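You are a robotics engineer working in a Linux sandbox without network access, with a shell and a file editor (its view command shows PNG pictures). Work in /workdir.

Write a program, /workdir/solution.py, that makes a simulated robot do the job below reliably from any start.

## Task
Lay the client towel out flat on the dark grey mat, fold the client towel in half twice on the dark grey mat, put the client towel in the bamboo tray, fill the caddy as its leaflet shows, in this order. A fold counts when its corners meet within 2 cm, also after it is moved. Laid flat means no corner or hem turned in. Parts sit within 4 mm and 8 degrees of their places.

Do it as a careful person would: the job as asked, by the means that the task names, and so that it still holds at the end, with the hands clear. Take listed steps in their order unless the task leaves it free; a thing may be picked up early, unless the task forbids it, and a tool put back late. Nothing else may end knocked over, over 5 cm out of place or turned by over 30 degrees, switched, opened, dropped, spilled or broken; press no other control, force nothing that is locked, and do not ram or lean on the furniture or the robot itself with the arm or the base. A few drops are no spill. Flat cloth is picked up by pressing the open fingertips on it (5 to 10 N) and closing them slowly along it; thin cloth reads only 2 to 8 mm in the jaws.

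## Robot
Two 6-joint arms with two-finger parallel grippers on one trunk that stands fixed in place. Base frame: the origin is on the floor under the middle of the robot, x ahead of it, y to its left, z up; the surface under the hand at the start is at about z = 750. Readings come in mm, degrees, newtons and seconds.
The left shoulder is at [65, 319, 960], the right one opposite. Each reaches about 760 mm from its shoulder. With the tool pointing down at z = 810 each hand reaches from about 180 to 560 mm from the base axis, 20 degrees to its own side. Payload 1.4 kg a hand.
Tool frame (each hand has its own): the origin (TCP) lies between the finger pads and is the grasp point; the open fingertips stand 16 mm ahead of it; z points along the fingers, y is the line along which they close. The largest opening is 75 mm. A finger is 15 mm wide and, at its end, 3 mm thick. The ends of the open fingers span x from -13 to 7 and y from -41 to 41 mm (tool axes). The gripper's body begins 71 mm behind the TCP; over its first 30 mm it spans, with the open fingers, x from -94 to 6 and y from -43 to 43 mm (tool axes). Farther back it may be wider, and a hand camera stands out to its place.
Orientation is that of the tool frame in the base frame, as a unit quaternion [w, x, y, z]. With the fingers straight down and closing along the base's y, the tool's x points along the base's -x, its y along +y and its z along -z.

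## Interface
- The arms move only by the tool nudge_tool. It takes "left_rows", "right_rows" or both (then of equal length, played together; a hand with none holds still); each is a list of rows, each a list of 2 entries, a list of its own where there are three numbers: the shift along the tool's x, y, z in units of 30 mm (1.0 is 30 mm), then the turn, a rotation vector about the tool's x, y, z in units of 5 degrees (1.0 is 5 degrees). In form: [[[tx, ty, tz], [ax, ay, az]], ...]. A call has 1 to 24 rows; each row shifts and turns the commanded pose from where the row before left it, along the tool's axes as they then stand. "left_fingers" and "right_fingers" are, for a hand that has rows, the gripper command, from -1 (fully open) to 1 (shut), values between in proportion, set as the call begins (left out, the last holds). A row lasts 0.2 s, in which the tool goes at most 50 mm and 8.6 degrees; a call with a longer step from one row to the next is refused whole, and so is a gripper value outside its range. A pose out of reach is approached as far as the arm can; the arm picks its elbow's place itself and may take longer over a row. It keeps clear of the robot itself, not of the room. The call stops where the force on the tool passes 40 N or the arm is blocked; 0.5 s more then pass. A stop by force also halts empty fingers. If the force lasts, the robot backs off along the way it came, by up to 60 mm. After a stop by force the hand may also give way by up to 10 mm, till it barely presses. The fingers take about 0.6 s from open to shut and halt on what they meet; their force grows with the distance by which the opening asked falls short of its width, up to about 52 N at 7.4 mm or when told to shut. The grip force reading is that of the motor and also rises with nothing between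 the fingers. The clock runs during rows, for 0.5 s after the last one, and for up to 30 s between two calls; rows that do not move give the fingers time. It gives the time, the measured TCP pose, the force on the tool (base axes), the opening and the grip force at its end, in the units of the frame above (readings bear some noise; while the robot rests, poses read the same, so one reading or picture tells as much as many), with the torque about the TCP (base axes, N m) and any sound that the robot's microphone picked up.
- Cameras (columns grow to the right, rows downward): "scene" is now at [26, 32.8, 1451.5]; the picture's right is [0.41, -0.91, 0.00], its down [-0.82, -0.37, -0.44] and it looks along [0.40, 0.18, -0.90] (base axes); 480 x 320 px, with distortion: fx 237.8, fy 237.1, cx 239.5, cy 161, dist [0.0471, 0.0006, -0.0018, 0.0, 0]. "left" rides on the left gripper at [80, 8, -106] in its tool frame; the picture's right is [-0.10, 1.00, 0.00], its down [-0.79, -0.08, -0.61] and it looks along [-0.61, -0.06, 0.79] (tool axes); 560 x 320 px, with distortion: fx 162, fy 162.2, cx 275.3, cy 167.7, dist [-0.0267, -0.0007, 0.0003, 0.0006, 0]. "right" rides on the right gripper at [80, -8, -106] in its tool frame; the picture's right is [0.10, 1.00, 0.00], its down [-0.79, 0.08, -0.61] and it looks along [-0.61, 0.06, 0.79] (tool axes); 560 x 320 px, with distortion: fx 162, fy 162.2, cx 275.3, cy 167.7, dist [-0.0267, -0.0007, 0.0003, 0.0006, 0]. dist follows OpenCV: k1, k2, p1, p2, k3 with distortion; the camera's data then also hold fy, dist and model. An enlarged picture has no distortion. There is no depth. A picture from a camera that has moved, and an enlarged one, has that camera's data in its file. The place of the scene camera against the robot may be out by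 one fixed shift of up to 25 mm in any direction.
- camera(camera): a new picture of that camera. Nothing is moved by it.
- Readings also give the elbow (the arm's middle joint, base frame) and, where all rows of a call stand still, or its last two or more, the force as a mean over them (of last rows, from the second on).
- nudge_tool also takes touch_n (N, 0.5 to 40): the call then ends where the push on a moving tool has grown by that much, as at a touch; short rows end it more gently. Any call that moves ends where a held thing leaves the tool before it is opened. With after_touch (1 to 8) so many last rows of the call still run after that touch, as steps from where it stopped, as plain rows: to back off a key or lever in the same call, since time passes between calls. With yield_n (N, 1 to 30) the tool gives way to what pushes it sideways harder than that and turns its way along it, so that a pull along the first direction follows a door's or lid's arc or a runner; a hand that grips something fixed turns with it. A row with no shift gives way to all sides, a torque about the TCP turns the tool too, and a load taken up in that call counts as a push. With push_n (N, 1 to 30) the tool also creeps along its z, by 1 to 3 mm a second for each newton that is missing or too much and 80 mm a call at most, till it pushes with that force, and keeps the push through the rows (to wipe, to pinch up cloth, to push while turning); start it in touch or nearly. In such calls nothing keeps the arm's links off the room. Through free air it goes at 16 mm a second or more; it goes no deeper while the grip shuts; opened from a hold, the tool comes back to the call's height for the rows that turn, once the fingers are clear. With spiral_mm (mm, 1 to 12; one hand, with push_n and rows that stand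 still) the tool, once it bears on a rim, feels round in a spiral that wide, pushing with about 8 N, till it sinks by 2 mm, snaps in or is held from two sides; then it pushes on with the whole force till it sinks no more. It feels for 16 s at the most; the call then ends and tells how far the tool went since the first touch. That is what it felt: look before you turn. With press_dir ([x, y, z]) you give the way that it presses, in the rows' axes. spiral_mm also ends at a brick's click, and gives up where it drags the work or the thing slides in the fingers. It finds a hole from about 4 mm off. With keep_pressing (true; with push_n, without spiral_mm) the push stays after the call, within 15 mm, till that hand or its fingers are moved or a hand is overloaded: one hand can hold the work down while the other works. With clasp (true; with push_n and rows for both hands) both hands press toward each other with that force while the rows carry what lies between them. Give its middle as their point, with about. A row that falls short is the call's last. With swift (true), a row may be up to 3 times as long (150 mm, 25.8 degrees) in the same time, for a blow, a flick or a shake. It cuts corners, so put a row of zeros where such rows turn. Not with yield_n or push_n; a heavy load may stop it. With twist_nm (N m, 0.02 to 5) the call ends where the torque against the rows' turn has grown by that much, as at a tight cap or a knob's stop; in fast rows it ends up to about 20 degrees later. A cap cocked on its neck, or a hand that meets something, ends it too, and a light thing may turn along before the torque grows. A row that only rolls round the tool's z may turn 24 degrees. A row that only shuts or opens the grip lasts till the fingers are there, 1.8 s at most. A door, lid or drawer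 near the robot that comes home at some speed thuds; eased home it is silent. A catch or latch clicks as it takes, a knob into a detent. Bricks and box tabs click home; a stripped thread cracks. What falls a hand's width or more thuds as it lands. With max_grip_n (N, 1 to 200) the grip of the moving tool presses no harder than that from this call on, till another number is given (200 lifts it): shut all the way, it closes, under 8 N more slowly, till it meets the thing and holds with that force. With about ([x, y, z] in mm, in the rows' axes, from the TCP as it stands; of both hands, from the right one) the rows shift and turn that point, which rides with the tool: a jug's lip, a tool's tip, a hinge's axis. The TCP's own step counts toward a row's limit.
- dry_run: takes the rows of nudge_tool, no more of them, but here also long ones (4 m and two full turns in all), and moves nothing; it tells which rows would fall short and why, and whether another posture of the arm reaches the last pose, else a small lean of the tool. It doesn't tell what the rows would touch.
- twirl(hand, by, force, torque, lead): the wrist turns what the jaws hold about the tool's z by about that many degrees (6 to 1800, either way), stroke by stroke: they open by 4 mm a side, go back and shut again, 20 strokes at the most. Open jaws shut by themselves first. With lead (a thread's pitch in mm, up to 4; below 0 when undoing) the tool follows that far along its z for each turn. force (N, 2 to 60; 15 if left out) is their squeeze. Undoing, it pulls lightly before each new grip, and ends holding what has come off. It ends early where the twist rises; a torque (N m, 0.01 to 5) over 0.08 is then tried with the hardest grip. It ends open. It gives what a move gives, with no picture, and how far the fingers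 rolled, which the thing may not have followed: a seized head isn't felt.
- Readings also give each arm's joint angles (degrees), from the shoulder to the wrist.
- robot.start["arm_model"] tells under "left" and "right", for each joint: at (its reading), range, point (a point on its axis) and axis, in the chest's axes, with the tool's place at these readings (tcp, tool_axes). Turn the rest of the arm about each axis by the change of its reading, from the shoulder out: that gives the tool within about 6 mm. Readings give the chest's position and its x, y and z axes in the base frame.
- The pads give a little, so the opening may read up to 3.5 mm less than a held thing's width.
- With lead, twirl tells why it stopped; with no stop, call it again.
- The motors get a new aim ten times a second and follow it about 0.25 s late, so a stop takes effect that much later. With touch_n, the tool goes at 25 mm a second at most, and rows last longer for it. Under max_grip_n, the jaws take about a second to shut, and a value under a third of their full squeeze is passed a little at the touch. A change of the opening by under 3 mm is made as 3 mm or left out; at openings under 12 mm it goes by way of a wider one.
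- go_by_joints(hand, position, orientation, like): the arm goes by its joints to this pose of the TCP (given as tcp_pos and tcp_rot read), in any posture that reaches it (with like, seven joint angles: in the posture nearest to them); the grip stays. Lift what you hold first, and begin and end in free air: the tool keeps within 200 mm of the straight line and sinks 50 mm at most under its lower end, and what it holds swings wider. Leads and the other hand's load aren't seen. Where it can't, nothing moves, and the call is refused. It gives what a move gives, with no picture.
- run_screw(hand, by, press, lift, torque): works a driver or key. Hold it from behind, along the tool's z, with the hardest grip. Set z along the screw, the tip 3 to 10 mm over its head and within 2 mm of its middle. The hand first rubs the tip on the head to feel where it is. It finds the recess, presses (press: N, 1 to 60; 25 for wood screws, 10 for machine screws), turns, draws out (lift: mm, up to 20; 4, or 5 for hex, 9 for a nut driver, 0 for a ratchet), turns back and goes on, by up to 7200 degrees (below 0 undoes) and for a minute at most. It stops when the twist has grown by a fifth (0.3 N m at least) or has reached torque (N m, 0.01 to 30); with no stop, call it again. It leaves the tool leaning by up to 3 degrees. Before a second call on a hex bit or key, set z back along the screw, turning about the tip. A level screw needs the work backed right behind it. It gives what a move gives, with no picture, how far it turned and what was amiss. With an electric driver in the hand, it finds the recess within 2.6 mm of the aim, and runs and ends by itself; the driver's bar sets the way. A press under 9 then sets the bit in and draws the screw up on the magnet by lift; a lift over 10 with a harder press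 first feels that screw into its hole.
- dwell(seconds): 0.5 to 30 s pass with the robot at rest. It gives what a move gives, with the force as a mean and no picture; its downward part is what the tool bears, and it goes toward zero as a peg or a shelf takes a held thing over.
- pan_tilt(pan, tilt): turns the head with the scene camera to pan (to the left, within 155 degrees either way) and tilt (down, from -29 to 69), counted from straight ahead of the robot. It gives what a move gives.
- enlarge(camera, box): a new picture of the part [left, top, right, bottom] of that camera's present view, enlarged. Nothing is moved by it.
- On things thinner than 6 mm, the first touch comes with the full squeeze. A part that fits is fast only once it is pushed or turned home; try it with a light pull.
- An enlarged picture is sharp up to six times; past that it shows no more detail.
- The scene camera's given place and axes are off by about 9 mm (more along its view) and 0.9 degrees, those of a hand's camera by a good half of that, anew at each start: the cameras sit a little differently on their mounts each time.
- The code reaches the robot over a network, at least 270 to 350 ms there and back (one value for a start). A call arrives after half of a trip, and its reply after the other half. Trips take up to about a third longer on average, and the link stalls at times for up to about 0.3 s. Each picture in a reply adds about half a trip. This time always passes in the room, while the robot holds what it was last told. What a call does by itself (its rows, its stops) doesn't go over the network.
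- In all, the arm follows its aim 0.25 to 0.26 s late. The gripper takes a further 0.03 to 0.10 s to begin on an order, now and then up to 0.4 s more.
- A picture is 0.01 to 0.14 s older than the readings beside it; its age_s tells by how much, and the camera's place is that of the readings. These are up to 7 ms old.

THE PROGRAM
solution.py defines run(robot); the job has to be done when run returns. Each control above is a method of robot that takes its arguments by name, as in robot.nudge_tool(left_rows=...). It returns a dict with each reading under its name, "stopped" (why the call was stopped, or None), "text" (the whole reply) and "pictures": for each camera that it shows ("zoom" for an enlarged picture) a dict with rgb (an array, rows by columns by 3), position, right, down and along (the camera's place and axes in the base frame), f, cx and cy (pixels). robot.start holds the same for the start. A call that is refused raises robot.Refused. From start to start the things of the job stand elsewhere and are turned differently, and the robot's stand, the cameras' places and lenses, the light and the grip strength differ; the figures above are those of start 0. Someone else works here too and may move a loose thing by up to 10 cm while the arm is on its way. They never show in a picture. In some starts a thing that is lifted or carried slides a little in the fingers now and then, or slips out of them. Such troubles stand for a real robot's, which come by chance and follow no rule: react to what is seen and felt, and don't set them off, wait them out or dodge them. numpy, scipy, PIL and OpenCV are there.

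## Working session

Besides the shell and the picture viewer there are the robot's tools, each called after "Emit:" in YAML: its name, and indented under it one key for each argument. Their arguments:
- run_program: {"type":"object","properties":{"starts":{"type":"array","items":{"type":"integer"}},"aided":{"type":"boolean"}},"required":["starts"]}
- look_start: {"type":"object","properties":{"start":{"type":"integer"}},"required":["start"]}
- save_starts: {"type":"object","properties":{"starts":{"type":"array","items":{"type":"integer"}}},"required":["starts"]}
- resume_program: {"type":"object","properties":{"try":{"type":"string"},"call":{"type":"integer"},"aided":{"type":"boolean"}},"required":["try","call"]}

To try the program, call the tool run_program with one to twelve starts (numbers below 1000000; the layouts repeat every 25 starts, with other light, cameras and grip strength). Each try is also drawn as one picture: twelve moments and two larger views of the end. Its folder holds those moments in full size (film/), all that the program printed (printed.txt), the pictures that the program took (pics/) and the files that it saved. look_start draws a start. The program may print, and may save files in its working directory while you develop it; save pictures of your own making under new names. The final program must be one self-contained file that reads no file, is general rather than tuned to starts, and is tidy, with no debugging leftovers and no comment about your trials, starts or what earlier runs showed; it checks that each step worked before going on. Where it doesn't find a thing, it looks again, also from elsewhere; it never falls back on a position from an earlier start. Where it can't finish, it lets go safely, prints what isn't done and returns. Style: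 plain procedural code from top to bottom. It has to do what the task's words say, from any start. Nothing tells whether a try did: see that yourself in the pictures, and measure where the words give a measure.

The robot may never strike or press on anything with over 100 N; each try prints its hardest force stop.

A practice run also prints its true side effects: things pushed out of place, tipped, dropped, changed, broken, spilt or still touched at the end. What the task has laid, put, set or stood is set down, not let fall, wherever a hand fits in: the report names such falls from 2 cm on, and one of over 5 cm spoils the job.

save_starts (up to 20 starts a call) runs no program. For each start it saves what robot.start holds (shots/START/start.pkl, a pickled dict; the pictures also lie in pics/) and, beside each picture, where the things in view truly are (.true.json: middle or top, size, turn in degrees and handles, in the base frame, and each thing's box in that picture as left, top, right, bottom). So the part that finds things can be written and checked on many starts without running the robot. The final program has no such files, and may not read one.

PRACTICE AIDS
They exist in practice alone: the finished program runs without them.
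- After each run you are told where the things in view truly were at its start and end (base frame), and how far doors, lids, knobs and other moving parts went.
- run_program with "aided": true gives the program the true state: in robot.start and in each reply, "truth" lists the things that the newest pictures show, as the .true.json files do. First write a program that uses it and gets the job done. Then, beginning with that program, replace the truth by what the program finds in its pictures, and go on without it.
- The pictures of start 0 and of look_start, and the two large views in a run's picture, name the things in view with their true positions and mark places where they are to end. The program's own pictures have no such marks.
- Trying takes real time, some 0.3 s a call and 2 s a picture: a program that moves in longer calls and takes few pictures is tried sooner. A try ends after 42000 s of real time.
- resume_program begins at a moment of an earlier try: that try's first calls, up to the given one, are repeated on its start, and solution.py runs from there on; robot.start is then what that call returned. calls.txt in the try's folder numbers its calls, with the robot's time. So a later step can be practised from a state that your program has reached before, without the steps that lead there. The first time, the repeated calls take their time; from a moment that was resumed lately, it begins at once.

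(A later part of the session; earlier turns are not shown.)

Emit:
run_program:
  starts: [250,251,252,253,254,256,258,259,260,261,273,274]
  aided: false

```text
start 250: the program ran to its end; ended at 2603 s after 1249 calls; force stops 0; side effects: none; picture: runs/099_start250/film.png
truly, at the start (base frame, mm): client towel middle [377.0, 177.0, 774.0], its own corners [[275.0, 150.0, 753.0], [400.0, 201.0, 753.0], [509.0, 235.0, 753.0], [272.0, 138.0, 753.0]], 22% lying open; dark grey mat top [380.0, 250.0, 750.0], turned -90.0 degrees; bamboo tray top [395.0, -97.0, 754.0], turned -110.0 degrees; manicure caddy middle [445.0, 593.0, 770.0], turned -92.0 degrees; base coat bottle middle [261.0, 658.0, 797.0], turned 111.0 degrees; cherry polish bottle middle [396.0, 388.0, 789.0], turned 161.0 degrees; top coat bottle middle [210.0, 575.0, 797.0], turned -2.0 degrees; nail prep bottle middle [337.0, 662.0, 797.0], turned -92.0 degrees; small oil bottle middle [246.0, 441.0, 764.0], turned 179.0 degrees; hand cream tube middle [202.0, 621.0, 800.0], turned 87.0 degrees; nail dusting brush middle [205.0, 759.0, 765.0], turned -3.0 degrees; bamboo tray middle [395.0, -97.0, 760.0], turned -110.0 degrees; caddy board middle [345.0, 596.0, 754.0], turned -92.0 degrees
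truly, at the end (base frame, mm): client towel middle [423.0, -92.0, 766.0], its own corners [[535.0, -48.0, 763.0], [536.0, -51.0, 768.0], [524.0, -46.0, 774.0], [533.0, -55.0, 757.0]], 26% lying open; dark grey mat top [380.0, 250.0, 750.0], turned -90.0 degrees; bamboo tray top [396.0, -95.0, 754.0], turned -108.0 degrees; manicure caddy middle [445.0, 593.0, 770.0], turned -92.0 degrees; base coat bottle middle [471.0, 662.0, 803.0], turned 91.0 degrees; cherry polish bottle middle [468.0, 616.0, 803.0], turned -159.0 degrees; top coat bottle middle [467.0, 570.0, 803.0], turned -32.0 degrees; nail prep bottle middle [466.0, 524.0, 803.0], turned -82.0 degrees; small oil bottle middle [421.0, 643.0, 803.0], turned 6.0 degrees; hand cream tube middle [421.0, 594.0, 806.0], turned 77.0 degrees; nail dusting brush middle [419.0, 543.0, 802.0], turned -168.0 degrees; bamboo tray middle [396.0, -95.0, 760.0], turned -108.0 degrees; caddy board middle [345.0, 596.0, 754.0], turned -92.0 degrees
Trouble: the towel's corners are 22 mm apart
The job is done.

start 251: the program ran to its end; ended at 3357 s after 1626 calls; force stops 0; side effects: none; picture: runs/099_start251/film.png
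truly, at the start (base frame, mm): client towel middle [330.0, 220.0, 779.0], its own corners [[244.0, 164.0, 753.0], [350.0, 249.0, 753.0], [447.0, 294.0, 753.0], [231.0, 186.0, 778.0]], 19% lying open; dark grey mat top [380.0, 250.0, 750.0], turned -90.0 degrees; bamboo tray top [374.0, -22.0, 754.0], turned -83.0 degrees; manicure caddy middle [504.0, 531.0, 770.0], turned 98.0 degrees; base coat bottle middle [237.0, 513.0, 797.0], turned -139.0 degrees; cherry polish bottle middle [340.0, 447.0, 764.0], turned 1.0 degrees; top coat bottle middle [315.0, 669.0, 797.0], turned -155.0 degrees; nail prep bottle middle [373.0, 688.0, 797.0], turned -40.0 degrees; small oil bottle middle [391.0, 607.0, 797.0], turned 10.0 degrees; hand cream tube middle [476.0, 748.0, 764.0], turned 175.0 degrees; nail dusting brush middle [223.0, 581.0, 796.0], turned 89.0 degrees; bamboo tray middle [374.0, -22.0, 760.0], turned -83.0 degrees; caddy board middle [373.0, 593.0, 754.0], turned -91.0 degrees
truly, at the end (base frame, mm): client towel middle [391.0, -2.0, 766.0], its own corners [[478.0, 83.0, 764.0], [481.0, 79.0, 770.0], [467.0, 78.0, 775.0], [480.0, 73.0, 757.0]], 27% lying open; dark grey mat top [380.0, 250.0, 750.0], turned -90.0 degrees; bamboo tray top [371.0, -21.0, 754.0], turned -82.0 degrees; manicure caddy middle [504.0, 531.0, 770.0], turned 98.0 degrees; base coat bottle middle [490.0, 460.0, 803.0], turned -139.0 degrees; cherry polish bottle middle [485.0, 504.0, 803.0], turned 81.0 degrees; top coat bottle middle [477.0, 551.0, 803.0], turned -134.0 degrees; nail prep bottle middle [469.0, 597.0, 803.0], turned -20.0 degrees; small oil bottle middle [535.0, 486.0, 803.0], turned 40.0 degrees; hand cream tube middle [527.0, 535.0, 806.0], turned 122.0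 degrees; nail dusting brush middle [521.0, 583.0, 802.0], turned 49.0 degrees; caddy board middle [373.0, 593.0, 754.0], turned -91.0 degrees; bamboo tray middle [371.0, -21.0, 760.0], turned -82.0 degrees
Trouble: the gripper's body would meet the table
Trouble: the towel's corners are 19 mm apart
The job is done.

start 252: the program ran to its end; ended at 2989 s after 1440 calls; force stops 0; side effects: none; picture: runs/099_start252/film.png
truly, at the start (base frame, mm): client towel middle [301.0, 206.0, 777.0], its own corners [[217.0, 144.0, 753.0], [319.0, 231.0, 753.0], [426.0, 284.0, 753.0], [197.0, 161.0, 789.0]], 18% lying open; dark grey mat top [380.0, 250.0, 750.0], turned -90.0 degrees; bamboo tray top [343.0, -44.0, 754.0], turned -68.0 degrees; manicure caddy middle [478.0, 656.0, 770.0], turned 115.0 degrees; base coat bottle middle [214.0, 502.0, 797.0], turned -3.0 degrees; cherry polish bottle middle [376.0, 439.0, 764.0], turned -178.0 degrees; top coat bottle middle [304.0, 450.0, 764.0], turned 179.0 degrees; nail prep bottle middle [279.0, 636.0, 797.0], turned 87.0 degrees; small oil bottle middle [355.0, 544.0, 797.0], turned -83.0 degrees; hand cream tube middle [200.0, 583.0, 800.0], turned -15.0 degrees; nail dusting brush middle [293.0, 692.0, 796.0], turned -105.0 degrees; bamboo tray middle [343.0, -44.0, 760.0], turned -68.0 degrees; caddy board middle [355.0, 600.0, 754.0], turned -90.0 degrees
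truly, at the end (base frame, mm): client towel middle [357.0, -19.0, 766.0], its own corners [[406.0, 89.0, 762.0], [410.0, 90.0, 770.0], [403.0, 82.0, 776.0], [407.0, 85.0, 757.0]], 27% lying open; dark grey mat top [380.0, 250.0, 750.0], turned -90.0 degrees; bamboo tray top [340.0, -44.0, 754.0], turned -67.0 degrees; manicure caddy middle [478.0, 656.0, 770.0], turned 115.0 degrees; base coat bottle middle [486.0, 583.0, 803.0], turned -64.0 degrees; cherry polish bottle middle [466.0, 624.0, 803.0], turned -46.0 degrees; top coat bottle middle [447.0, 665.0, 803.0], turned -56.0 degrees; nail prep bottle middle [427.0, 708.0, 803.0], turned 47.0 degrees; small oil bottle middle [521.0, 620.0, 803.0], turned -52.0 degrees; hand cream tube middle [501.0, 666.0, 806.0], turned -55.0 degrees; nail dusting brush middle [479.0, 710.0, 802.0], turned -145.0 degrees; bamboo tray middle [340.0, -44.0, 760.0], turned -67.0 degrees; caddy board middle [355.0, 600.0, 754.0], turned -90.0 degrees
Trouble: a move was stopped: stopped in row 1 (right hand): the held thing left the tool; the commanded pose is now the measured one
The job is done.

start 253: the program ran to its end; ended at 2748 s after 1403 calls; force stops 0; side effects: none; picture: runs/099_start253/film.png
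truly, at the start (base frame, mm): client towel middle [380.0, 206.0, 779.0], its own corners [[274.0, 199.0, 753.0], [410.0, 216.0, 753.0], [523.0, 185.0, 757.0], [282.0, 225.0, 776.0]], 18% lying open; dark grey mat top [380.0, 300.0, 750.0], turned -90.0 degrees; bamboo tray top [389.0, -31.0, 754.0], turned -74.0 degrees; manicure caddy middle [467.0, 676.0, 770.0], turned -7.0 degrees; base coat bottle middle [226.0, 639.0, 797.0], turned -178.0 degrees; cherry polish bottle middle [230.0, 709.0, 797.0], turned 80.0 degrees; top coat bottle middle [495.0, 564.0, 797.0], turned 56.0 degrees; nail prep bottle middle [276.0, 674.0, 797.0], turned 4.0 degrees; small oil bottle middle [335.0, 741.0, 797.0], turned -8.0 degrees; hand cream tube middle [223.0, 583.0, 800.0], turned 49.0 degrees; nail dusting brush middle [451.0, 509.0, 765.0], turned 9.0 degrees; bamboo tray middle [389.0, -31.0, 760.0], turned -74.0 degrees; caddy board middle [348.0, 648.0, 754.0], turned -88.0 degrees
truly, at the end (base frame, mm): client towel middle [402.0, -27.0, 766.0], its own corners [[472.0, 70.0, 770.0], [468.0, 73.0, 765.0], [471.0, 68.0, 758.0], [466.0, 62.0, 775.0]], 26% lying open; dark grey mat top [380.0, 300.0, 750.0], turned -90.0 degrees; bamboo tray top [381.0, -37.0, 754.0], turned -73.0 degrees; manicure caddy middle [467.0, 676.0, 770.0], turned -7.0 degrees; base coat bottle middle [402.0, 709.0, 803.0], turned 162.0 degrees; cherry polish bottle middle [446.0, 703.0, 803.0], turned 99.0 degrees; top coat bottle middle [493.0, 696.0, 803.0], turned 106.0 degrees; nail prep bottle middle [538.0, 691.0, 803.0], turned 24.0 degrees; small oil bottle middle [413.0, 658.0, 803.0], turned -49.0 degrees; hand cream tube middle [465.0, 653.0, 806.0], turned 7.0 degrees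; nail dusting brush middle [513.0, 645.0, 802.0], turned 165.0 degrees; caddy board middle [348.0, 648.0, 754.0], turned -88.0 degrees; bamboo tray middle [381.0, -37.0, 760.0], turned -73.0 degrees
Trouble: the towel's corners are 25 mm apart
Trouble: the towel did not fall open
Trouble: the right hand has no room at the towel
Trouble: the towel did not fall open
The job is done.

start 254: the program ran to its end; ended at 1671 s after 882 calls; force stops 0; side effects: none; picture: runs/099_start254/film.png
truly, at the start (base frame, mm): client towel middle [319.0, 228.0, 779.0], its own corners [[242.0, 159.0, 753.0], [334.0, 259.0, 753.0], [432.0, 321.0, 753.0], [229.0, 172.0, 777.0]], 18% lying open; dark grey mat top [380.0, 250.0, 750.0], turned -90.0 degrees; bamboo tray top [374.0, -112.0, 754.0], turned -88.0 degrees; manicure caddy middle [493.0, 626.0, 770.0], turned -67.0 degrees; base coat bottle middle [222.0, 637.0, 797.0], turned 147.0 degrees; cherry polish bottle middle [213.0, 505.0, 797.0], turned -81.0 degrees; top coat bottle middle [290.0, 663.0, 797.0], turned -84.0 degrees; nail prep bottle middle [373.0, 436.0, 764.0], turned 2.0 degrees; small oil bottle middle [286.0, 445.0, 764.0], turned -177.0 degrees; hand cream tube middle [281.0, 611.0, 800.0], turned 135.0 degrees; nail dusting brush middle [357.0, 659.0, 796.0], turned 129.0 degrees; bamboo tray middle [374.0, -112.0, 760.0], turned -88.0 degrees; caddy board middle [355.0, 600.0, 754.0], turned -90.0 degrees
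truly, at the end (base frame, mm): client towel middle [393.0, -92.0, 766.0], its own corners [[486.0, -16.0, 770.0], [482.0, -13.0, 764.0], [487.0, -23.0, 757.0], [480.0, -20.0, 776.0]], 26% lying open; dark grey mat top [380.0, 250.0, 750.0], turned -90.0 degrees; bamboo tray top [374.0, -110.0, 754.0], turned -87.0 degrees; manicure caddy middle [493.0, 626.0, 770.0], turned -67.0 degrees; base coat bottle middle [488.0, 699.0, 803.0], turned 137.0 degrees; cherry polish bottle middle [506.0, 656.0, 803.0], turned -130.0 degrees; top coat bottle middle [525.0, 616.0, 803.0], turned -94.0 degrees; nail prep bottle middle [541.0, 573.0, 803.0], turned 107.0 degrees; small oil bottle middle [452.0, 663.0, 803.0], turned 16.0 degrees; hand cream tube middle [471.0, 617.0, 806.0], turned 164.0 degrees; nail dusting brush middle [490.0, 571.0, 802.0], turned 109.0 degrees; bamboo tray middle [374.0, -110.0, 760.0], turned -87.0 degrees; caddy board middle [355.0, 600.0, 754.0], turned -90.0 degrees
The job is done.

start 256: the program ran to its end; ended at 3373 s after 1621 calls; force stops 0; side effects: none; picture: runs/099_start256/film.png
truly, at the start (base frame, mm): client towel middle [346.0, 183.0, 778.0], its own corners [[265.0, 123.0, 753.0], [366.0, 211.0, 753.0], [467.0, 256.0, 753.0], [254.0, 138.0, 772.0]], 18% lying open; dark grey mat top [380.0, 250.0, 750.0], turned -90.0 degrees; bamboo tray top [316.0, -20.0, 754.0], turned -91.0 degrees; manicure caddy middle [458.0, 583.0, 770.0], turned -90.0 degrees; base coat bottle middle [248.0, 661.0, 797.0], turned -70.0 degrees; cherry polish bottle middle [301.0, 739.0, 764.0], turned -179.0 degrees; top coat bottle middle [304.0, 535.0, 797.0], turned 19.0 degrees; nail prep bottle middle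 [361.0, 665.0, 797.0], turned 158.0 degrees; small oil bottle middle [202.0, 504.0, 797.0], turned 48.0 degrees; hand cream tube middle [370.0, 526.0, 800.0], turned 1.0 degrees; nail dusting brush middle [348.0, 582.0, 796.0], turned -90.0 degrees; bamboo tray middle [316.0, -20.0, 760.0], turned -91.0 degrees; caddy board middle [358.0, 582.0, 754.0], turned -90.0 degrees
truly, at the end (base frame, mm): client towel middle [348.0, -6.0, 767.0], its own corners [[438.0, 63.0, 777.0], [443.0, 53.0, 757.0], [441.0, 65.0, 761.0], [443.0, 62.0, 767.0]], 26% lying open; dark grey mat top [380.0, 250.0, 750.0], turned -90.0 degrees; bamboo tray top [315.0, -19.0, 754.0], turned -90.0 degrees; manicure caddy middle [459.0, 583.0, 770.0], turned -90.0 degrees; base coat bottle middle [482.0, 653.0, 803.0], turned -91.0 degrees; cherry polish bottle middle [482.0, 606.0, 803.0], turned -97.0 degrees; top coat bottle middle [482.0, 561.0, 803.0], turned 40.0 degrees; nail prep bottle middle [483.0, 515.0, 803.0], turned 168.0 degrees; small oil bottle middle [433.0, 634.0, 803.0], turned 10.0 degrees; hand cream tube middle [435.0, 583.0, 806.0], turned 21.0 degrees; nail dusting brush middle [434.0, 533.0, 802.0], turned -100.0 degrees; caddy board middle [358.0, 583.0, 754.0], turned -90.0 degrees; bamboo tray middle [315.0, -19.0, 760.0], turned -90.0 degrees
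Trouble: the left hand has no hold on the towel
Trouble: the right hand has no hold on the towel
Trouble: the towel's corners are 28 mm apart
Trouble: the left hand has no hold on the towel
Trouble: the fingers did not get hold of the cherry polish
The job is done.

start 258: the program ran to its end; ended at 2007 s after 1050 calls; force stops 0; side effects: none; picture: runs/099_start258/film.png
truly, at the start (base frame, mm): client towel middle [295.0, 214.0, 779.0], its own corners [[227.0, 134.0, 753.0], [308.0, 243.0, 753.0], [414.0, 310.0, 753.0], [214.0, 134.0, 781.0]], 20% lying open; dark grey mat top [380.0, 250.0, 750.0], turned -90.0 degrees; bamboo tray top [394.0, 2.0, 754.0], turned -70.0 degrees; manicure caddy middle [498.0, 623.0, 770.0], turned 103.0 degrees; base coat bottle middle [205.0, 758.0, 764.0], turned -180.0 degrees; cherry polish bottle middle [332.0, 683.0, 797.0], turned 128.0 degrees; top coat bottle middle [388.0, 570.0, 797.0], turned -9.0 degrees; nail prep bottle middle [200.0, 591.0, 797.0], turned 81.0 degrees; small oil bottle middle [281.0, 583.0, 797.0], turned 21.0 degrees; hand cream tube middle [283.0, 525.0, 800.0], turned -65.0 degrees; nail dusting brush middle [368.0, 464.0, 765.0], turned 175.0 degrees; bamboo tray middle [394.0, 2.0, 760.0], turned -70.0 degrees; caddy board middle [350.0, 602.0, 754.0], turned -90.0 degrees
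truly, at the end (base frame, mm): client towel middle [421.0, 21.0, 766.0], its own corners [[478.0, 111.0, 774.0], [490.0, 105.0, 757.0], [486.0, 114.0, 761.0], [486.0, 115.0, 767.0]], 26% lying open; dark grey mat top [380.0, 250.0, 750.0], turned -90.0 degrees; bamboo tray top [391.0, 5.0, 754.0], turned -69.0 degrees; manicure caddy middle [499.0, 623.0, 770.0], turned 103.0 degrees; base coat bottle middle [489.0, 550.0, 803.0], turned -146.0 degrees; cherry polish bottle middle [479.0, 594.0, 803.0], turned 148.0 degrees; top coat bottle middle [470.0, 640.0, 803.0], turned 31.0 degrees; nail prep bottle middle [461.0, 686.0, 803.0], turned 99.0 degrees; small oil bottle middle [532.0, 579.0, 803.0], turned 40.0 degrees; hand cream tube middle [521.0, 627.0, 806.0], turned 2.0 degrees; nail dusting brush middle [510.0, 676.0, 802.0], turned -161.0 degrees; caddy board middle [350.0, 602.0, 754.0], turned -90.0 degrees; bamboo tray middle [391.0, 5.0, 760.0], turned -69.0 degrees
Trouble: a move was stopped: stopped in row 1 (left hand): the held thing left the tool; the commanded pose is now the measured one
Trouble: the towel's top layer could not be pinched
The job is done.

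start 259: the program ran to its end; ended at 3093 s after 1485 calls; force stops 0; side effects: none; picture: runs/099_start259/film.png
truly, at the start (base frame, mm): client towel middle [300.0, 162.0, 778.0], its own corners [[223.0, 94.0, 753.0], [318.0, 191.0, 753.0], [424.0, 236.0, 753.0], [208.0, 112.0, 773.0]], 18% lying open; dark grey mat top [380.0, 150.0, 750.0], turned -90.0 degrees; bamboo tray top [333.0, -106.0, 754.0], turned -94.0 degrees; manicure caddy middle [488.0, 493.0, 770.0], turned -94.0 degrees; base coat bottle middle [347.0, 523.0, 797.0], turned 9.0 degrees; cherry polish bottle middle [383.0, 418.0, 797.0], turned -44.0 degrees; top coat bottle middle [337.0, 591.0, 797.0], turned 151.0 degrees; nail prep bottle middle [389.0, 588.0, 797.0], turned 160.0 degrees; small oil bottle middle [269.0, 578.0, 797.0], turned 111.0 degrees; hand cream tube middle [313.0, 426.0, 800.0], turned 48.0 degrees; nail dusting brush middle [241.0, 522.0, 796.0], turned 92.0 degrees; bamboo tray middle [333.0, -106.0, 760.0], turned -94.0 degrees; caddy board middle [388.0, 501.0, 754.0], turned -94.0 degrees
truly, at the end (base frame, mm): client towel middle [366.0, -81.0, 766.0], its own corners [[466.0, -16.0, 757.0], [455.0, -12.0, 781.0], [452.0, -13.0, 769.0], [467.0, -10.0, 764.0]], 26% lying open; dark grey mat top [380.0, 150.0, 750.0], turned -90.0 degrees; bamboo tray top [333.0, -102.0, 754.0], turned -93.0 degrees; manicure caddy middle [488.0, 493.0, 770.0], turned -94.0 degrees; base coat bottle middle [518.0, 560.0, 803.0], turned -2.0 degrees; cherry polish bottle middle [514.0, 515.0, 803.0], turned -5.0 degrees; top coat bottle middle [510.0, 469.0, 803.0], turned 171.0 degrees; nail prep bottle middle [506.0, 422.0, 803.0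], turned 179.0 degrees; small oil bottle middle [467.0, 545.0, 803.0], turned 111.0 degrees; hand cream tube middle [464.0, 496.0, 806.0], turned 68.0 degrees; nail dusting brush middle [459.0, 444.0, 802.0], turned 62.0 degrees; bamboo tray middle [333.0, -102.0, 760.0], turned -93.0 degrees; caddy board middle [388.0, 501.0, 754.0], turned -94.0 degrees
Trouble: the towel's top layer could not be pinched
Trouble: the towel's corners are 29 mm apart
Trouble: the arms are in each other's way
Trouble: a move was stopped: stopped in row 2 (left hand): the held thing left the tool; the commanded pose is now the measured one
Trouble: the towel's corners are 26 mm apart
The job is done.

start 260: the program ran to its end; ended at 1917 s after 952 calls; force stops 0; side effects: none; picture: runs/099_start260/film.png
truly, at the start (base frame, mm): client towel middle [309.0, 183.0, 777.0], its own corners [[229.0, 120.0, 753.0], [328.0, 210.0, 753.0], [427.0, 261.0, 753.0], [213.0, 136.0, 775.0]], 17% lying open; dark grey mat top [380.0, 250.0, 750.0], turned -90.0 degrees; bamboo tray top [398.0, -73.0, 754.0], turned -110.0 degrees; manicure caddy middle [461.0, 533.0, 770.0], turned 87.0 degrees; base coat bottle middle [217.0, 643.0, 797.0], turned 117.0 degrees; cherry polish bottle middle [458.0, 716.0, 764.0], turned -9.0 degrees; top coat bottle middle [214.0, 496.0, 797.0], turned -59.0 degrees; nail prep bottle middle [261.0, 566.0, 797.0], turned -73.0 degrees; small oil bottle middle [307.0, 670.0, 797.0], turned -111.0 degrees; hand cream tube middle [204.0, 586.0, 800.0], turned 97.0 degrees; nail dusting brush middle [361.0, 507.0, 796.0], turned -178.0 degrees; bamboo tray middle [398.0, -73.0, 760.0], turned -110.0 degrees; caddy board middle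 [359.0, 577.0, 754.0], turned -97.0 degrees
truly, at the end (base frame, mm): client towel middle [425.0, -73.0, 766.0], its own corners [[539.0, -39.0, 769.0], [537.0, -31.0, 766.0], [535.0, -40.0, 757.0], [530.0, -40.0, 775.0]], 27% lying open; dark grey mat top [380.0, 250.0, 750.0], turned -90.0 degrees; bamboo tray top [397.0, -76.0, 754.0], turned -109.0 degrees; manicure caddy middle [461.0, 533.0, 770.0], turned 87.0 degrees; base coat bottle middle [433.0, 466.0, 803.0], turned 77.0 degrees; cherry polish bottle middle [435.0, 512.0, 803.0], turned 100.0 degrees; top coat bottle middle [437.0, 557.0, 803.0], turned -89.0 degrees; nail prep bottle middle [440.0, 604.0, 803.0], turned -74.0 degrees; small oil bottle middle [483.0, 482.0, 803.0], turned -110.0 degrees; hand cream tube middle [485.0, 532.0, 806.0], turned 87.0 degrees; nail dusting brush middle [487.0, 582.0, 802.0], turned 152.0 degrees; bamboo tray middle [397.0, -76.0, 760.0], turned -109.0 degrees; caddy board middle [359.0, 577.0, 754.0], turned -97.0 degrees
The job is done.

start 261: the program ran to its end; ended at 2873 s after 1437 calls; force stops 0; side effects: none; picture: runs/099_start261/film.png
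truly, at the start (base frame, mm): client towel middle [336.0, 267.0, 773.0], its own corners [[235.0, 224.0, 753.0], [353.0, 299.0, 753.0], [475.0, 340.0, 753.0], [238.0, 235.0, 786.0]], 25% lying open; dark grey mat top [380.0, 300.0, 750.0], turned -90.0 degrees; bamboo tray top [380.0, -50.0, 754.0], turned -101.0 degrees; manicure caddy middle [470.0, 637.0, 770.0], turned 109.0 degrees; base coat bottle middle [207.0, 730.0, 797.0], turned -1.0 degrees; cherry polish bottle middle [318.0, 572.0, 797.0], turned -24.0 degrees; top coat bottle middle [244.0, 645.0, 797.0], turned 171.0 degrees; nail prep bottle middle [287.0, 755.0, 797.0], turned 123.0 degrees; small oil bottle middle [329.0, 659.0, 797.0], turned -130.0 degrees; hand cream tube middle [268.0, 699.0, 800.0], turned 28.0 degrees; nail dusting brush middle [360.0, 739.0, 796.0], turned -169.0 degrees; bamboo tray middle [380.0, -50.0, 760.0], turned -101.0 degrees; caddy board middle [376.0, 678.0, 754.0], turned -81.0 degrees
truly, at the end (base frame, mm): client towel middle [419.0, -39.0, 767.0], its own corners [[521.0, 14.0, 762.0], [521.0, 15.0, 768.0], [521.0, 9.0, 776.0], [520.0, 7.0, 757.0]], 26% lying open; dark grey mat top [380.0, 300.0, 750.0], turned -90.0 degrees; bamboo tray top [381.0, -52.0, 754.0], turned -99.0 degrees; manicure caddy middle [470.0, 637.0, 770.0], turned 109.0 degrees; base coat bottle middle [470.0, 565.0, 803.0], turned -41.0 degrees; cherry polish bottle middle [455.0, 608.0, 803.0], turned 5.0 degrees; top coat bottle middle [441.0, 651.0, 803.0], turned -159.0 degrees; nail prep bottle middle [426.0, 693.0, 803.0], turned 83.0 degrees; small oil bottle middle [509.0, 598.0, 803.0], turned -110.0 degrees; hand cream tube middle [494.0, 645.0, 806.0], turned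 48.0 degrees; nail dusting brush middle [475.0, 692.0, 802.0], turned 152.0 degrees; bamboo tray middle [381.0, -52.0, 760.0], turned -99.0 degrees; caddy board middle [376.0, 678.0, 754.0], turned -81.0 degrees
Trouble: the towel's top layer could not be pinched
Trouble: the towel's corners are 38 mm apart
Trouble: a move was stopped: stopped in row 17 (right hand): the held thing left the tool; the commanded pose is now the measured one
Trouble: the towel's corners are 21 mm apart
The job is done.

start 273: the program ran to its end; ended at 3161 s after 1602 calls; force stops 0; side effects: none; picture: runs/099_start273/film.png
truly, at the start (base frame, mm): client towel middle [359.0, 190.0, 778.0], its own corners [[267.0, 140.0, 753.0], [380.0, 215.0, 753.0], [505.0, 236.0, 753.0], [258.0, 163.0, 779.0]], 20% lying open; dark grey mat top [380.0, 250.0, 750.0], turned -90.0 degrees; bamboo tray top [393.0, -78.0, 754.0], turned -76.0 degrees; manicure caddy middle [475.0, 650.0, 770.0], turned -67.0 degrees; base coat bottle middle [194.0, 683.0, 797.0], turned -110.0 degrees; cherry polish bottle middle [332.0, 583.0, 797.0], turned 133.0 degrees; top coat bottle middle [281.0, 637.0, 797.0], turned -89.0 degrees; nail prep bottle middle [218.0, 604.0, 797.0], turned -74.0 degrees; small oil bottle middle [342.0, 674.0, 797.0], turned 118.0 degrees; hand cream tube middle [251.0, 554.0, 800.0], turned 67.0 degrees; nail dusting brush middle [268.0, 745.0, 765.0], turned -177.0 degrees; bamboo tray middle [393.0, -78.0, 760.0], turned -76.0 degrees; caddy board middle [350.0, 606.0, 754.0], turned -89.0 degrees
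truly, at the end (base frame, mm): client towel middle [417.0, -59.0, 766.0], its own corners [[495.0, 29.0, 757.0], [490.0, 26.0, 778.0], [492.0, 33.0, 772.0], [493.0, 32.0, 766.0]], 26% lying open; dark grey mat top [380.0, 250.0, 750.0], turned -90.0 degrees; bamboo tray top [395.0, -74.0, 754.0], turned -74.0 degrees; manicure caddy middle [476.0, 651.0, 770.0], turned -68.0 degrees; base coat bottle middle [472.0, 723.0, 803.0], turned -130.0 degrees; cherry polish bottle middle [490.0, 682.0, 803.0], turned 152.0 degrees; top coat bottle middle [506.0, 637.0, 803.0], turned -78.0 degrees; nail prep bottle middle [524.0, 597.0, 803.0], turned -94.0 degrees; small oil bottle middle [435.0, 687.0, 803.0], turned 94.0 degrees; hand cream tube middle [454.0, 643.0, 806.0], turned 118.0 degrees; nail dusting brush middle [472.0, 595.0, 802.0], turned -142.0 degrees; caddy board middle [350.0, 606.0, 754.0], turned -89.0 degrees; bamboo tray middle [395.0, -74.0, 760.0], turned -74.0 degrees
Trouble: the towel's corners are 69 mm apart
Trouble: the hand cream did not go into its hole
The job is done.

start 274: the program ran to its end; ended at 2095 s after 1025 calls; force stops 0; side effects: none; picture: runs/099_start274/film.png
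truly, at the start (base frame, mm): client towel middle [314.0, 157.0, 778.0], its own corners [[212.0, 141.0, 753.0], [344.0, 170.0, 753.0], [458.0, 152.0, 753.0], [212.0, 168.0, 776.0]], 18% lying open; dark grey mat top [380.0, 250.0, 750.0], turned -90.0 degrees; bamboo tray top [395.0, -49.0, 754.0], turned -111.0 degrees; manicure caddy middle [465.0, 530.0, 770.0], turned 95.0 degrees; base coat bottle middle [206.0, 594.0, 797.0], turned 112.0 degrees; cherry polish bottle middle [282.0, 506.0, 797.0], turned -106.0 degrees; top coat bottle middle [297.0, 653.0, 797.0], turned -169.0 degrees; nail prep bottle middle [478.0, 679.0, 797.0], turned -172.0 degrees; small oil bottle middle [205.0, 541.0, 797.0], turned 40.0 degrees; hand cream tube middle [229.0, 659.0, 800.0], turned -34.0 degrees; nail dusting brush middle [400.0, 738.0, 765.0], turned -179.0 degrees; bamboo tray middle [395.0, -49.0, 760.0], turned -111.0 degrees; caddy board middle [357.0, 599.0, 754.0], turned -88.0 degrees
truly, at the end (base frame, mm): client towel middle [418.0, -40.0, 767.0], its own corners [[530.0, -2.0, 770.0], [531.0, 3.0, 764.0], [531.0, -10.0, 758.0], [522.0, -7.0, 776.0]], 27% lying open; dark grey mat top [380.0, 250.0, 750.0], turned -90.0 degrees; bamboo tray top [393.0, -50.0, 754.0], turned -110.0 degrees; manicure caddy middle [465.0, 530.0, 770.0], turned 95.0 degrees; base coat bottle middle [446.0, 460.0, 803.0], turned 72.0 degrees; cherry polish bottle middle [442.0, 506.0, 803.0], turned -96.0 degrees; top coat bottle middle [439.0, 551.0, 803.0], turned -158.0 degrees; nail prep bottle middle [435.0, 595.0, 803.0], turned -122.0 degrees; small oil bottle middle [494.0, 483.0, 803.0], turned 82.0 degrees; hand cream tube middle [489.0, 532.0, 806.0],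 turned -34.0 degrees; nail dusting brush middle [484.0, 582.0, 802.0], turned -159.0 degrees; caddy board middle [357.0, 599.0, 754.0], turned -88.0 degrees; bamboo tray middle [393.0, -50.0, 760.0], turned -110.0 degrees
The job is done.
```

```bash
cd /workdir && cmp solution.py dev/tidy_099.py && echo same; wc -l solution.py; ls runs | tail -15; ls runs/099_start250; cat dev/j.py; cat dev/zc.py
```

```text
same
2112 solution.py
098_start236
098_start247
098_start248
099_start250
099_start251
099_start252
099_start253
099_start254
099_start256
099_start258
099_start259
099_start260
099_start261
099_start273
099_start274
calls.txt
film
film.png
pics
printed.txt
solution.py
import numpy as np,sys
np.set_printoptions(precision=0,suppress=True,linewidth=200)
for l in sys.stdin:
    v=np.array(l.replace(',',' ').replace('[',' ').replace(']',' ').split(),float)
    s,yaw,C=int(v[0]),v[1],v[2:14].reshape(4,3)
    C=C[np.argsort(C[:,2])]; a=np.radians(yaw); R=np.array([[np.cos(a),-np.sin(a)],[np.sin(a),np.cos(a)]])
    L=(C[:,:2]-C[0,:2])@R
    d=lambda i,j:np.linalg.norm(L[i]-L[j])
    print(s,'2:',L[1],'3:',L[2],'4:',L[3],'z',C[:,2]-C[0,2],'| adj %.1f all %.1f 3D %.1f'%(max(d(0,1),d(1,2),d(2,3),d(0,3)),np.linalg.norm(L[:,None]-L,axis=2).max(),np.linalg.norm(C[:,None]-C,axis=2).max()))
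import sys,glob,json,cv2,numpy as np
run=sys.argv[1]; rows=[]
for s in sys.argv[2:]:
    fs=sorted(glob.glob(f'runs/{run}_start{s}/pics/*_zoom.json'),key=lambda f:int(f.split('/')[-1].split('_')[0]))
    for f in fs:
        j=json.load(open(f))
        if j['position'][2]>1200: continue
        m=cv2.imread(f[:-4]+'png'); h=cv2.cvtColor(m,cv2.COLOR_BGR2HSV)
        sh=((abs(h[...,0].astype(int)-85)<14)&(h[...,1]>60)).mean()
        if sh>0.2 and j['position'][2]>990 and 330<j['f']:
            m=cv2.resize(m,(256,146),interpolation=cv2.INTER_AREA); cv2.putText(m,s+' '+f.split('/')[-1].split('_')[0],(2,12),0,.45,(0,0,255)); rows.append(m)
while len(rows)%5: rows.append(rows[0]*0)
cv2.imwrite('my/a.png',np.vstack([np.hstack(rows[i:i+5]) for i in range(0,len(rows),5)])); print(len(rows))
```

View /workdir/runs/099_start250/film.png

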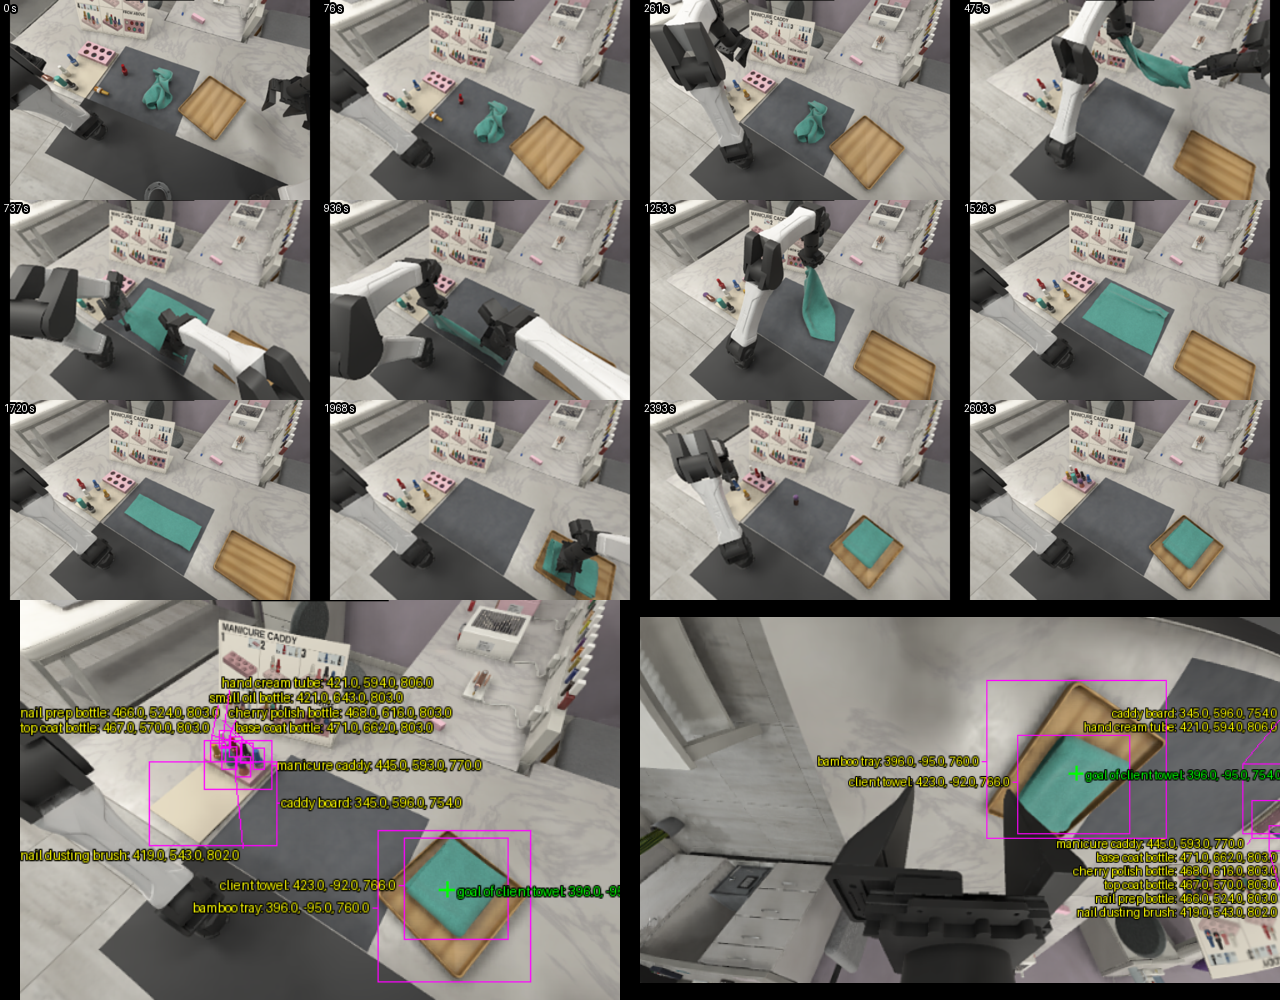

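```bash
cd /workdir && for s in 250 251 252 253 254 256 258 259 260 261 273 274; do echo "=== $s"; cat runs/099_start$s/printed.txt | tail -30; ls runs/099_start$s/pics | wc -l; done
```

```text
=== 250
Trouble: the towel's corners are 22 mm apart
The job is done.
556
=== 251
Trouble: the gripper's body would meet the table
Trouble: the towel's corners are 19 mm apart
The job is done.
672
=== 252
Trouble: a move was stopped: stopped in row 1 (right hand): the held thing left the tool; the commanded pose is now the measured one
The job is done.
596
=== 253
Trouble: the towel's corners are 25 mm apart
Trouble: the towel did not fall open
Trouble: the right hand has no room at the towel
Trouble: the towel did not fall open
The job is done.
624
=== 254
The job is done.
488
=== 256
Trouble: the left hand has no hold on the towel
Trouble: the right hand has no hold on the towel
Trouble: the towel's corners are 28 mm apart
Trouble: the left hand has no hold on the towel
Trouble: the fingers did not get hold of the cherry polish
The job is done.
634
=== 258
Trouble: a move was stopped: stopped in row 1 (left hand): the held thing left the tool; the commanded pose is now the measured one
Trouble: the towel's top layer could not be pinched
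The job is done.
536
=== 259
Trouble: the towel's top layer could not be pinched
Trouble: the towel's corners are 29 mm apart
Trouble: the arms are in each other's way
Trouble: a move was stopped: stopped in row 2 (left hand): the held thing left the tool; the commanded pose is now the measured one
Trouble: the towel's corners are 26 mm apart
The job is done.
606
=== 260
The job is done.
446
=== 261
Trouble: the towel's top layer could not be pinched
Trouble: the towel's corners are 38 mm apart
Trouble: a move was stopped: stopped in row 17 (right hand): the held thing left the tool; the commanded pose is now the measured one
Trouble: the towel's corners are 21 mm apart
The job is done.
596
=== 273
Trouble: the towel's corners are 69 mm apart
Trouble: the hand cream did not go into its hole
The job is done.
680
=== 274
The job is done.
454
```

```bash
cd /workdir && grep -n "^def " solution.py | awk '{printf "%s  ", $0} END {print ""}' | fold -w 220; sed -n '/^def run(/,$p' solution.py; head -30 runs/099_start254/calls.txt | cut -c1-200
```

```text
46:def unit(v):  51:def length(v):  55:def heading(v):  59:def direction(angle):  63:def wrap(angle):  67:def at_height(xy, z):  72:def turn(vector):  76:def turn_vector(R):  80:def pose(position, R=None):  88:def flat_p
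ose(place, z):  92:def tool_pose(position, yaw, pitch=0.0, roll=0.0):  97:def apply(T, points):  101:def shifted(T, by):  105:def offset(T, change):  110:def difference(A, B):  117:def solve_arm(hand, T):  145:def error_
terms(hand, T):  156:def error_covariance(a, b):  162:def learn_error(hand, T, weights, values):  170:def expected_error(hand, T):  181:def to_world(hand, T):  185:def to_reading(hand, T):  190:def read_pose(hand):  195:
def hand_pose(hand):  199:def opening(hand):  205:def given_pose(picture):  210:def prepare(camera, picture):  234:def gripper_mask(view):  247:def project(view, points, camera_pose=None):  260:def sample(image, pixels):
  267:def hue_saturation_value(colours):  272:def has_colour(colours, name):  278:def shows(view, colours, name):  307:def biggest_patch(mask):  312:def rectangle_rim(size, spacing, inset):  323:def rim_of(name):  338:de
f search_flat(view, name, yaws, cell, band):  362:def find_board(view):  380:def frame_of(name, place):  385:def find_edges(view, camera_pose, name, place, reach):  419:def fit_edges(views, setting, covariance, reaches):
  449:def match_regions(view, mean, covariance):  470:def fit_hand(view):  487:def locate_hand(view):  496:def best_of(matches):  500:def fit_scene_camera(views):  516:def map_regions(view):  527:def fit_camera_mount(vie
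w, width):  558:def act(control, **arguments):  568:def outward(hand, position):  573:def leaning_pose(point, yaw, lean=(0, 0), ahead=0.0):  579:def yaw_and_lean(hand, T):  586:def blend(hand, A, B, share):  591:def lean
_until(hand, T, good):  603:def eased(hand, T):  608:def plan_rows(ways, step, soft):  624:def move(paths, step=30, hold=0, width=None, soft=False, may_return=True, **options):  662:def follow_stop(hand, aims, by_touch):
  673:def set_joints(hand):  681:def shift(hands, by, **options):  685:def settle(hands, tolerance=1.5, tries=3):  697:def steady(hand):  706:def come_down(hand, T, point, tolerance):  721:def travel(hand, T, width=None,
 z=TRAVEL_Z):  739:def raised(hand, T, z):  743:def drawn_back(T, z):  750:def park(hands=("right", "left")):  769:def look(camera):  776:def zoom(view, points, least=0):  787:def box_around(name, margin):  795:def surve
y_table():  811:def find_again(view, name):  822:def calibrate_hand(hand, stations):  841:def gripper_points(width):  852:def obstacles(but=()):  868:def clearance(points, solids):  886:def towel_outline(view, z):  901:d
ef find_tips(outline, reach=35):  909:def see_towel(z=TABLE_Z + 4, camera="scene"):  918:def hem_share(view, a, b):  931:def free_hems(towel):  943:def corners_of(outline):  948:def lies_flat(towel):  957:def cloth_pose(
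hand, xy, yaw, freedom):  976:def plan_pinch(hand, start, yaw, end, rotation, freedom=90):  990:def pinch(hand, T, width=70, thickness=5, push=7):  1004:def holds_cloth(hand):  1008:def check_hold(hands):  1014:def insid
e(tip):  1018:def fingertips(hand):  1022:def aloft(hand, xy, height, yaw, lean=(0, 0)):  1027:def lift_off(hands):  1035:def let_go(hands, width):  1040:def smooth_down(hands, width, by=(0, 0), push=5):  1051:def lay_ou
t(lasts, stations):  1072:def work_edge():  1077:def across_mat(x, inset, span):  1084:def spread_by_diagonal(towel, attempt):  1113:def spread_by_corners(right, left):  1126:def edge_point(outline, near, inward):  1132:
def ridge_poses(outline, right, left):  1141:def pinch_ridge(hand, T):  1150:def spread_by_hem(poses):  1160:def wipe_off():  1177:def put_towel_down(trouble):  1189:def spread_towel():  1217:def frame_around(outline):  
1225:def see_folded(times):  1235:def off_middle(hand):  1245:def pinch_middle(hand, T):  1257:def fold_lengthwise(towel):  1272:def end_of(strip, sign):  1286:def fold_crosswise(strip):  1308:def pinch_top_layer(hand, s
pot, yaw, tries):  1321:def tug_top_layer(hand, corner, yaw, by):  1330:def top_corner(view, corner, yaw, z):  1353:def see_corners(hand, near, yaw, z):  1367:def even_corners(hand, stack, z):  1387:def rim_grip(tray, z,
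 inward=0, back=0):  1391:def sight_tray():  1396:def slide_tray(place, tolerance):  1417:def make_room(tolerance):  1422:def scoop_pose(xy, height, yaw, lean, width):  1428:def load_tray(stack):  1454:def see_loaded(): 
 1463:def shake_out():  1479:def fold_towel_into_tray():  1515:def surface_of(shape):  1526:def height_of(name):  1530:def middle_of(name):  1534:def stands(name):  1538:def beyond_edge(name, size, xy):  1543:def ground_
under(xy):  1549:def resting_pose(name, xy, tilt=0.0, yaw=0.0, ground=None):  1556:def silhouette(name, eye):  1574:def part_cues(view, name, slack, shaded=False):  1590:def pixels_per_mm(view, point):  1594:def match_pa
rt(view, cues, name, T, shifts, above=-1):  1618:def fit_part(view, name, T):  1638:def likelihood(tilt):  1642:def search_part(view, name, places):  1663:def grid(low, high, spacing):  1667:def part_points(name, T, marg
in=0.0):  1672:def hole_pose(name):  1676:def sits_in_hole(view, name):  1684:def doubt(name, T, pictures):  1694:def locate_part(name, areas):  1710:def find_parts():  1733:def look_from(T):  1741:def sight_part(name, v
iew):  1763:def grip_width(name, height):  1769:def grip_pose(T, height, slant, spin):  1774:def best_grip(name, T, height, slant):  1795:def plan_transfer(name, goals, height, slants):  1808:def free_spots(name, least_y
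):  1821:def lying_goals(name, spots):  1836:def plan_step(name, goals):  1847:def measure_held(name, view):  1884:def sight_caddy(view, least):  1901:def aligned(G, goal):  1908:def take_part(name, plan):  1923:def lowe
r_into_hole(P, feel):  1938:def release_part(name, T):  1944:def set_down(name, goal, G):  1956:def put_aside(name, height):  1965:def set_in_hole(name, G):  1987:def advance_part(name, goals):  2015:def back_off(trouble
):  2027:def next_part(efforts):  2033:def fill_caddy():  2051:def clear_mat():  2071:def begin(robot):  2082:def get_bearings():  2093:def run(robot):  
def run(robot):
    begin(robot)
    undone = ["the towel is not folded in the tray", "the caddy is not filled"]
    try:
        get_bearings()
        clear_mat()
        sight_tray()
        tray_home = S["tray"]
        try:
            fold_towel_into_tray()
            undone.pop(0)
        finally:
            slide_tray(tray_home, 15)
        fill_caddy()
        print("The job is done.")
    except Failed as trouble:
        back_off(trouble)
        print("Giving up:", " and ".join(undone) + ".")
    with suppress(Failed):
        park()
1 0.9 s go_by_joints
2 4.0 s nudge_tool
3 5.1 s go_by_joints
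4 9.6 s nudge_tool
5 11.1 s pan_tilt
6 11.5 s camera
7 13.0 s enlarge
8 13.5 s enlarge
9 14.1 s enlarge
10 19.5 s nudge_tool
11 19.9 s camera
12 20.4 s enlarge
13 23.2 s nudge_tool
14 24.6 s dwell
15 25.9 s dwell
16 26.4 s camera
17 26.9 s enlarge
18 29.9 s nudge_tool
19 30.3 s camera
20 30.9 s enlarge
21 34.9 s nudge_tool
22 35.3 s camera
23 35.8 s enlarge
24 41.7 s nudge_tool
25 42.8 s nudge_tool
26 43.2 s camera
27 43.8 s enlarge
28 50.4 s nudge_tool
29 52.1 s nudge_tool
30 52.5 s camera
```

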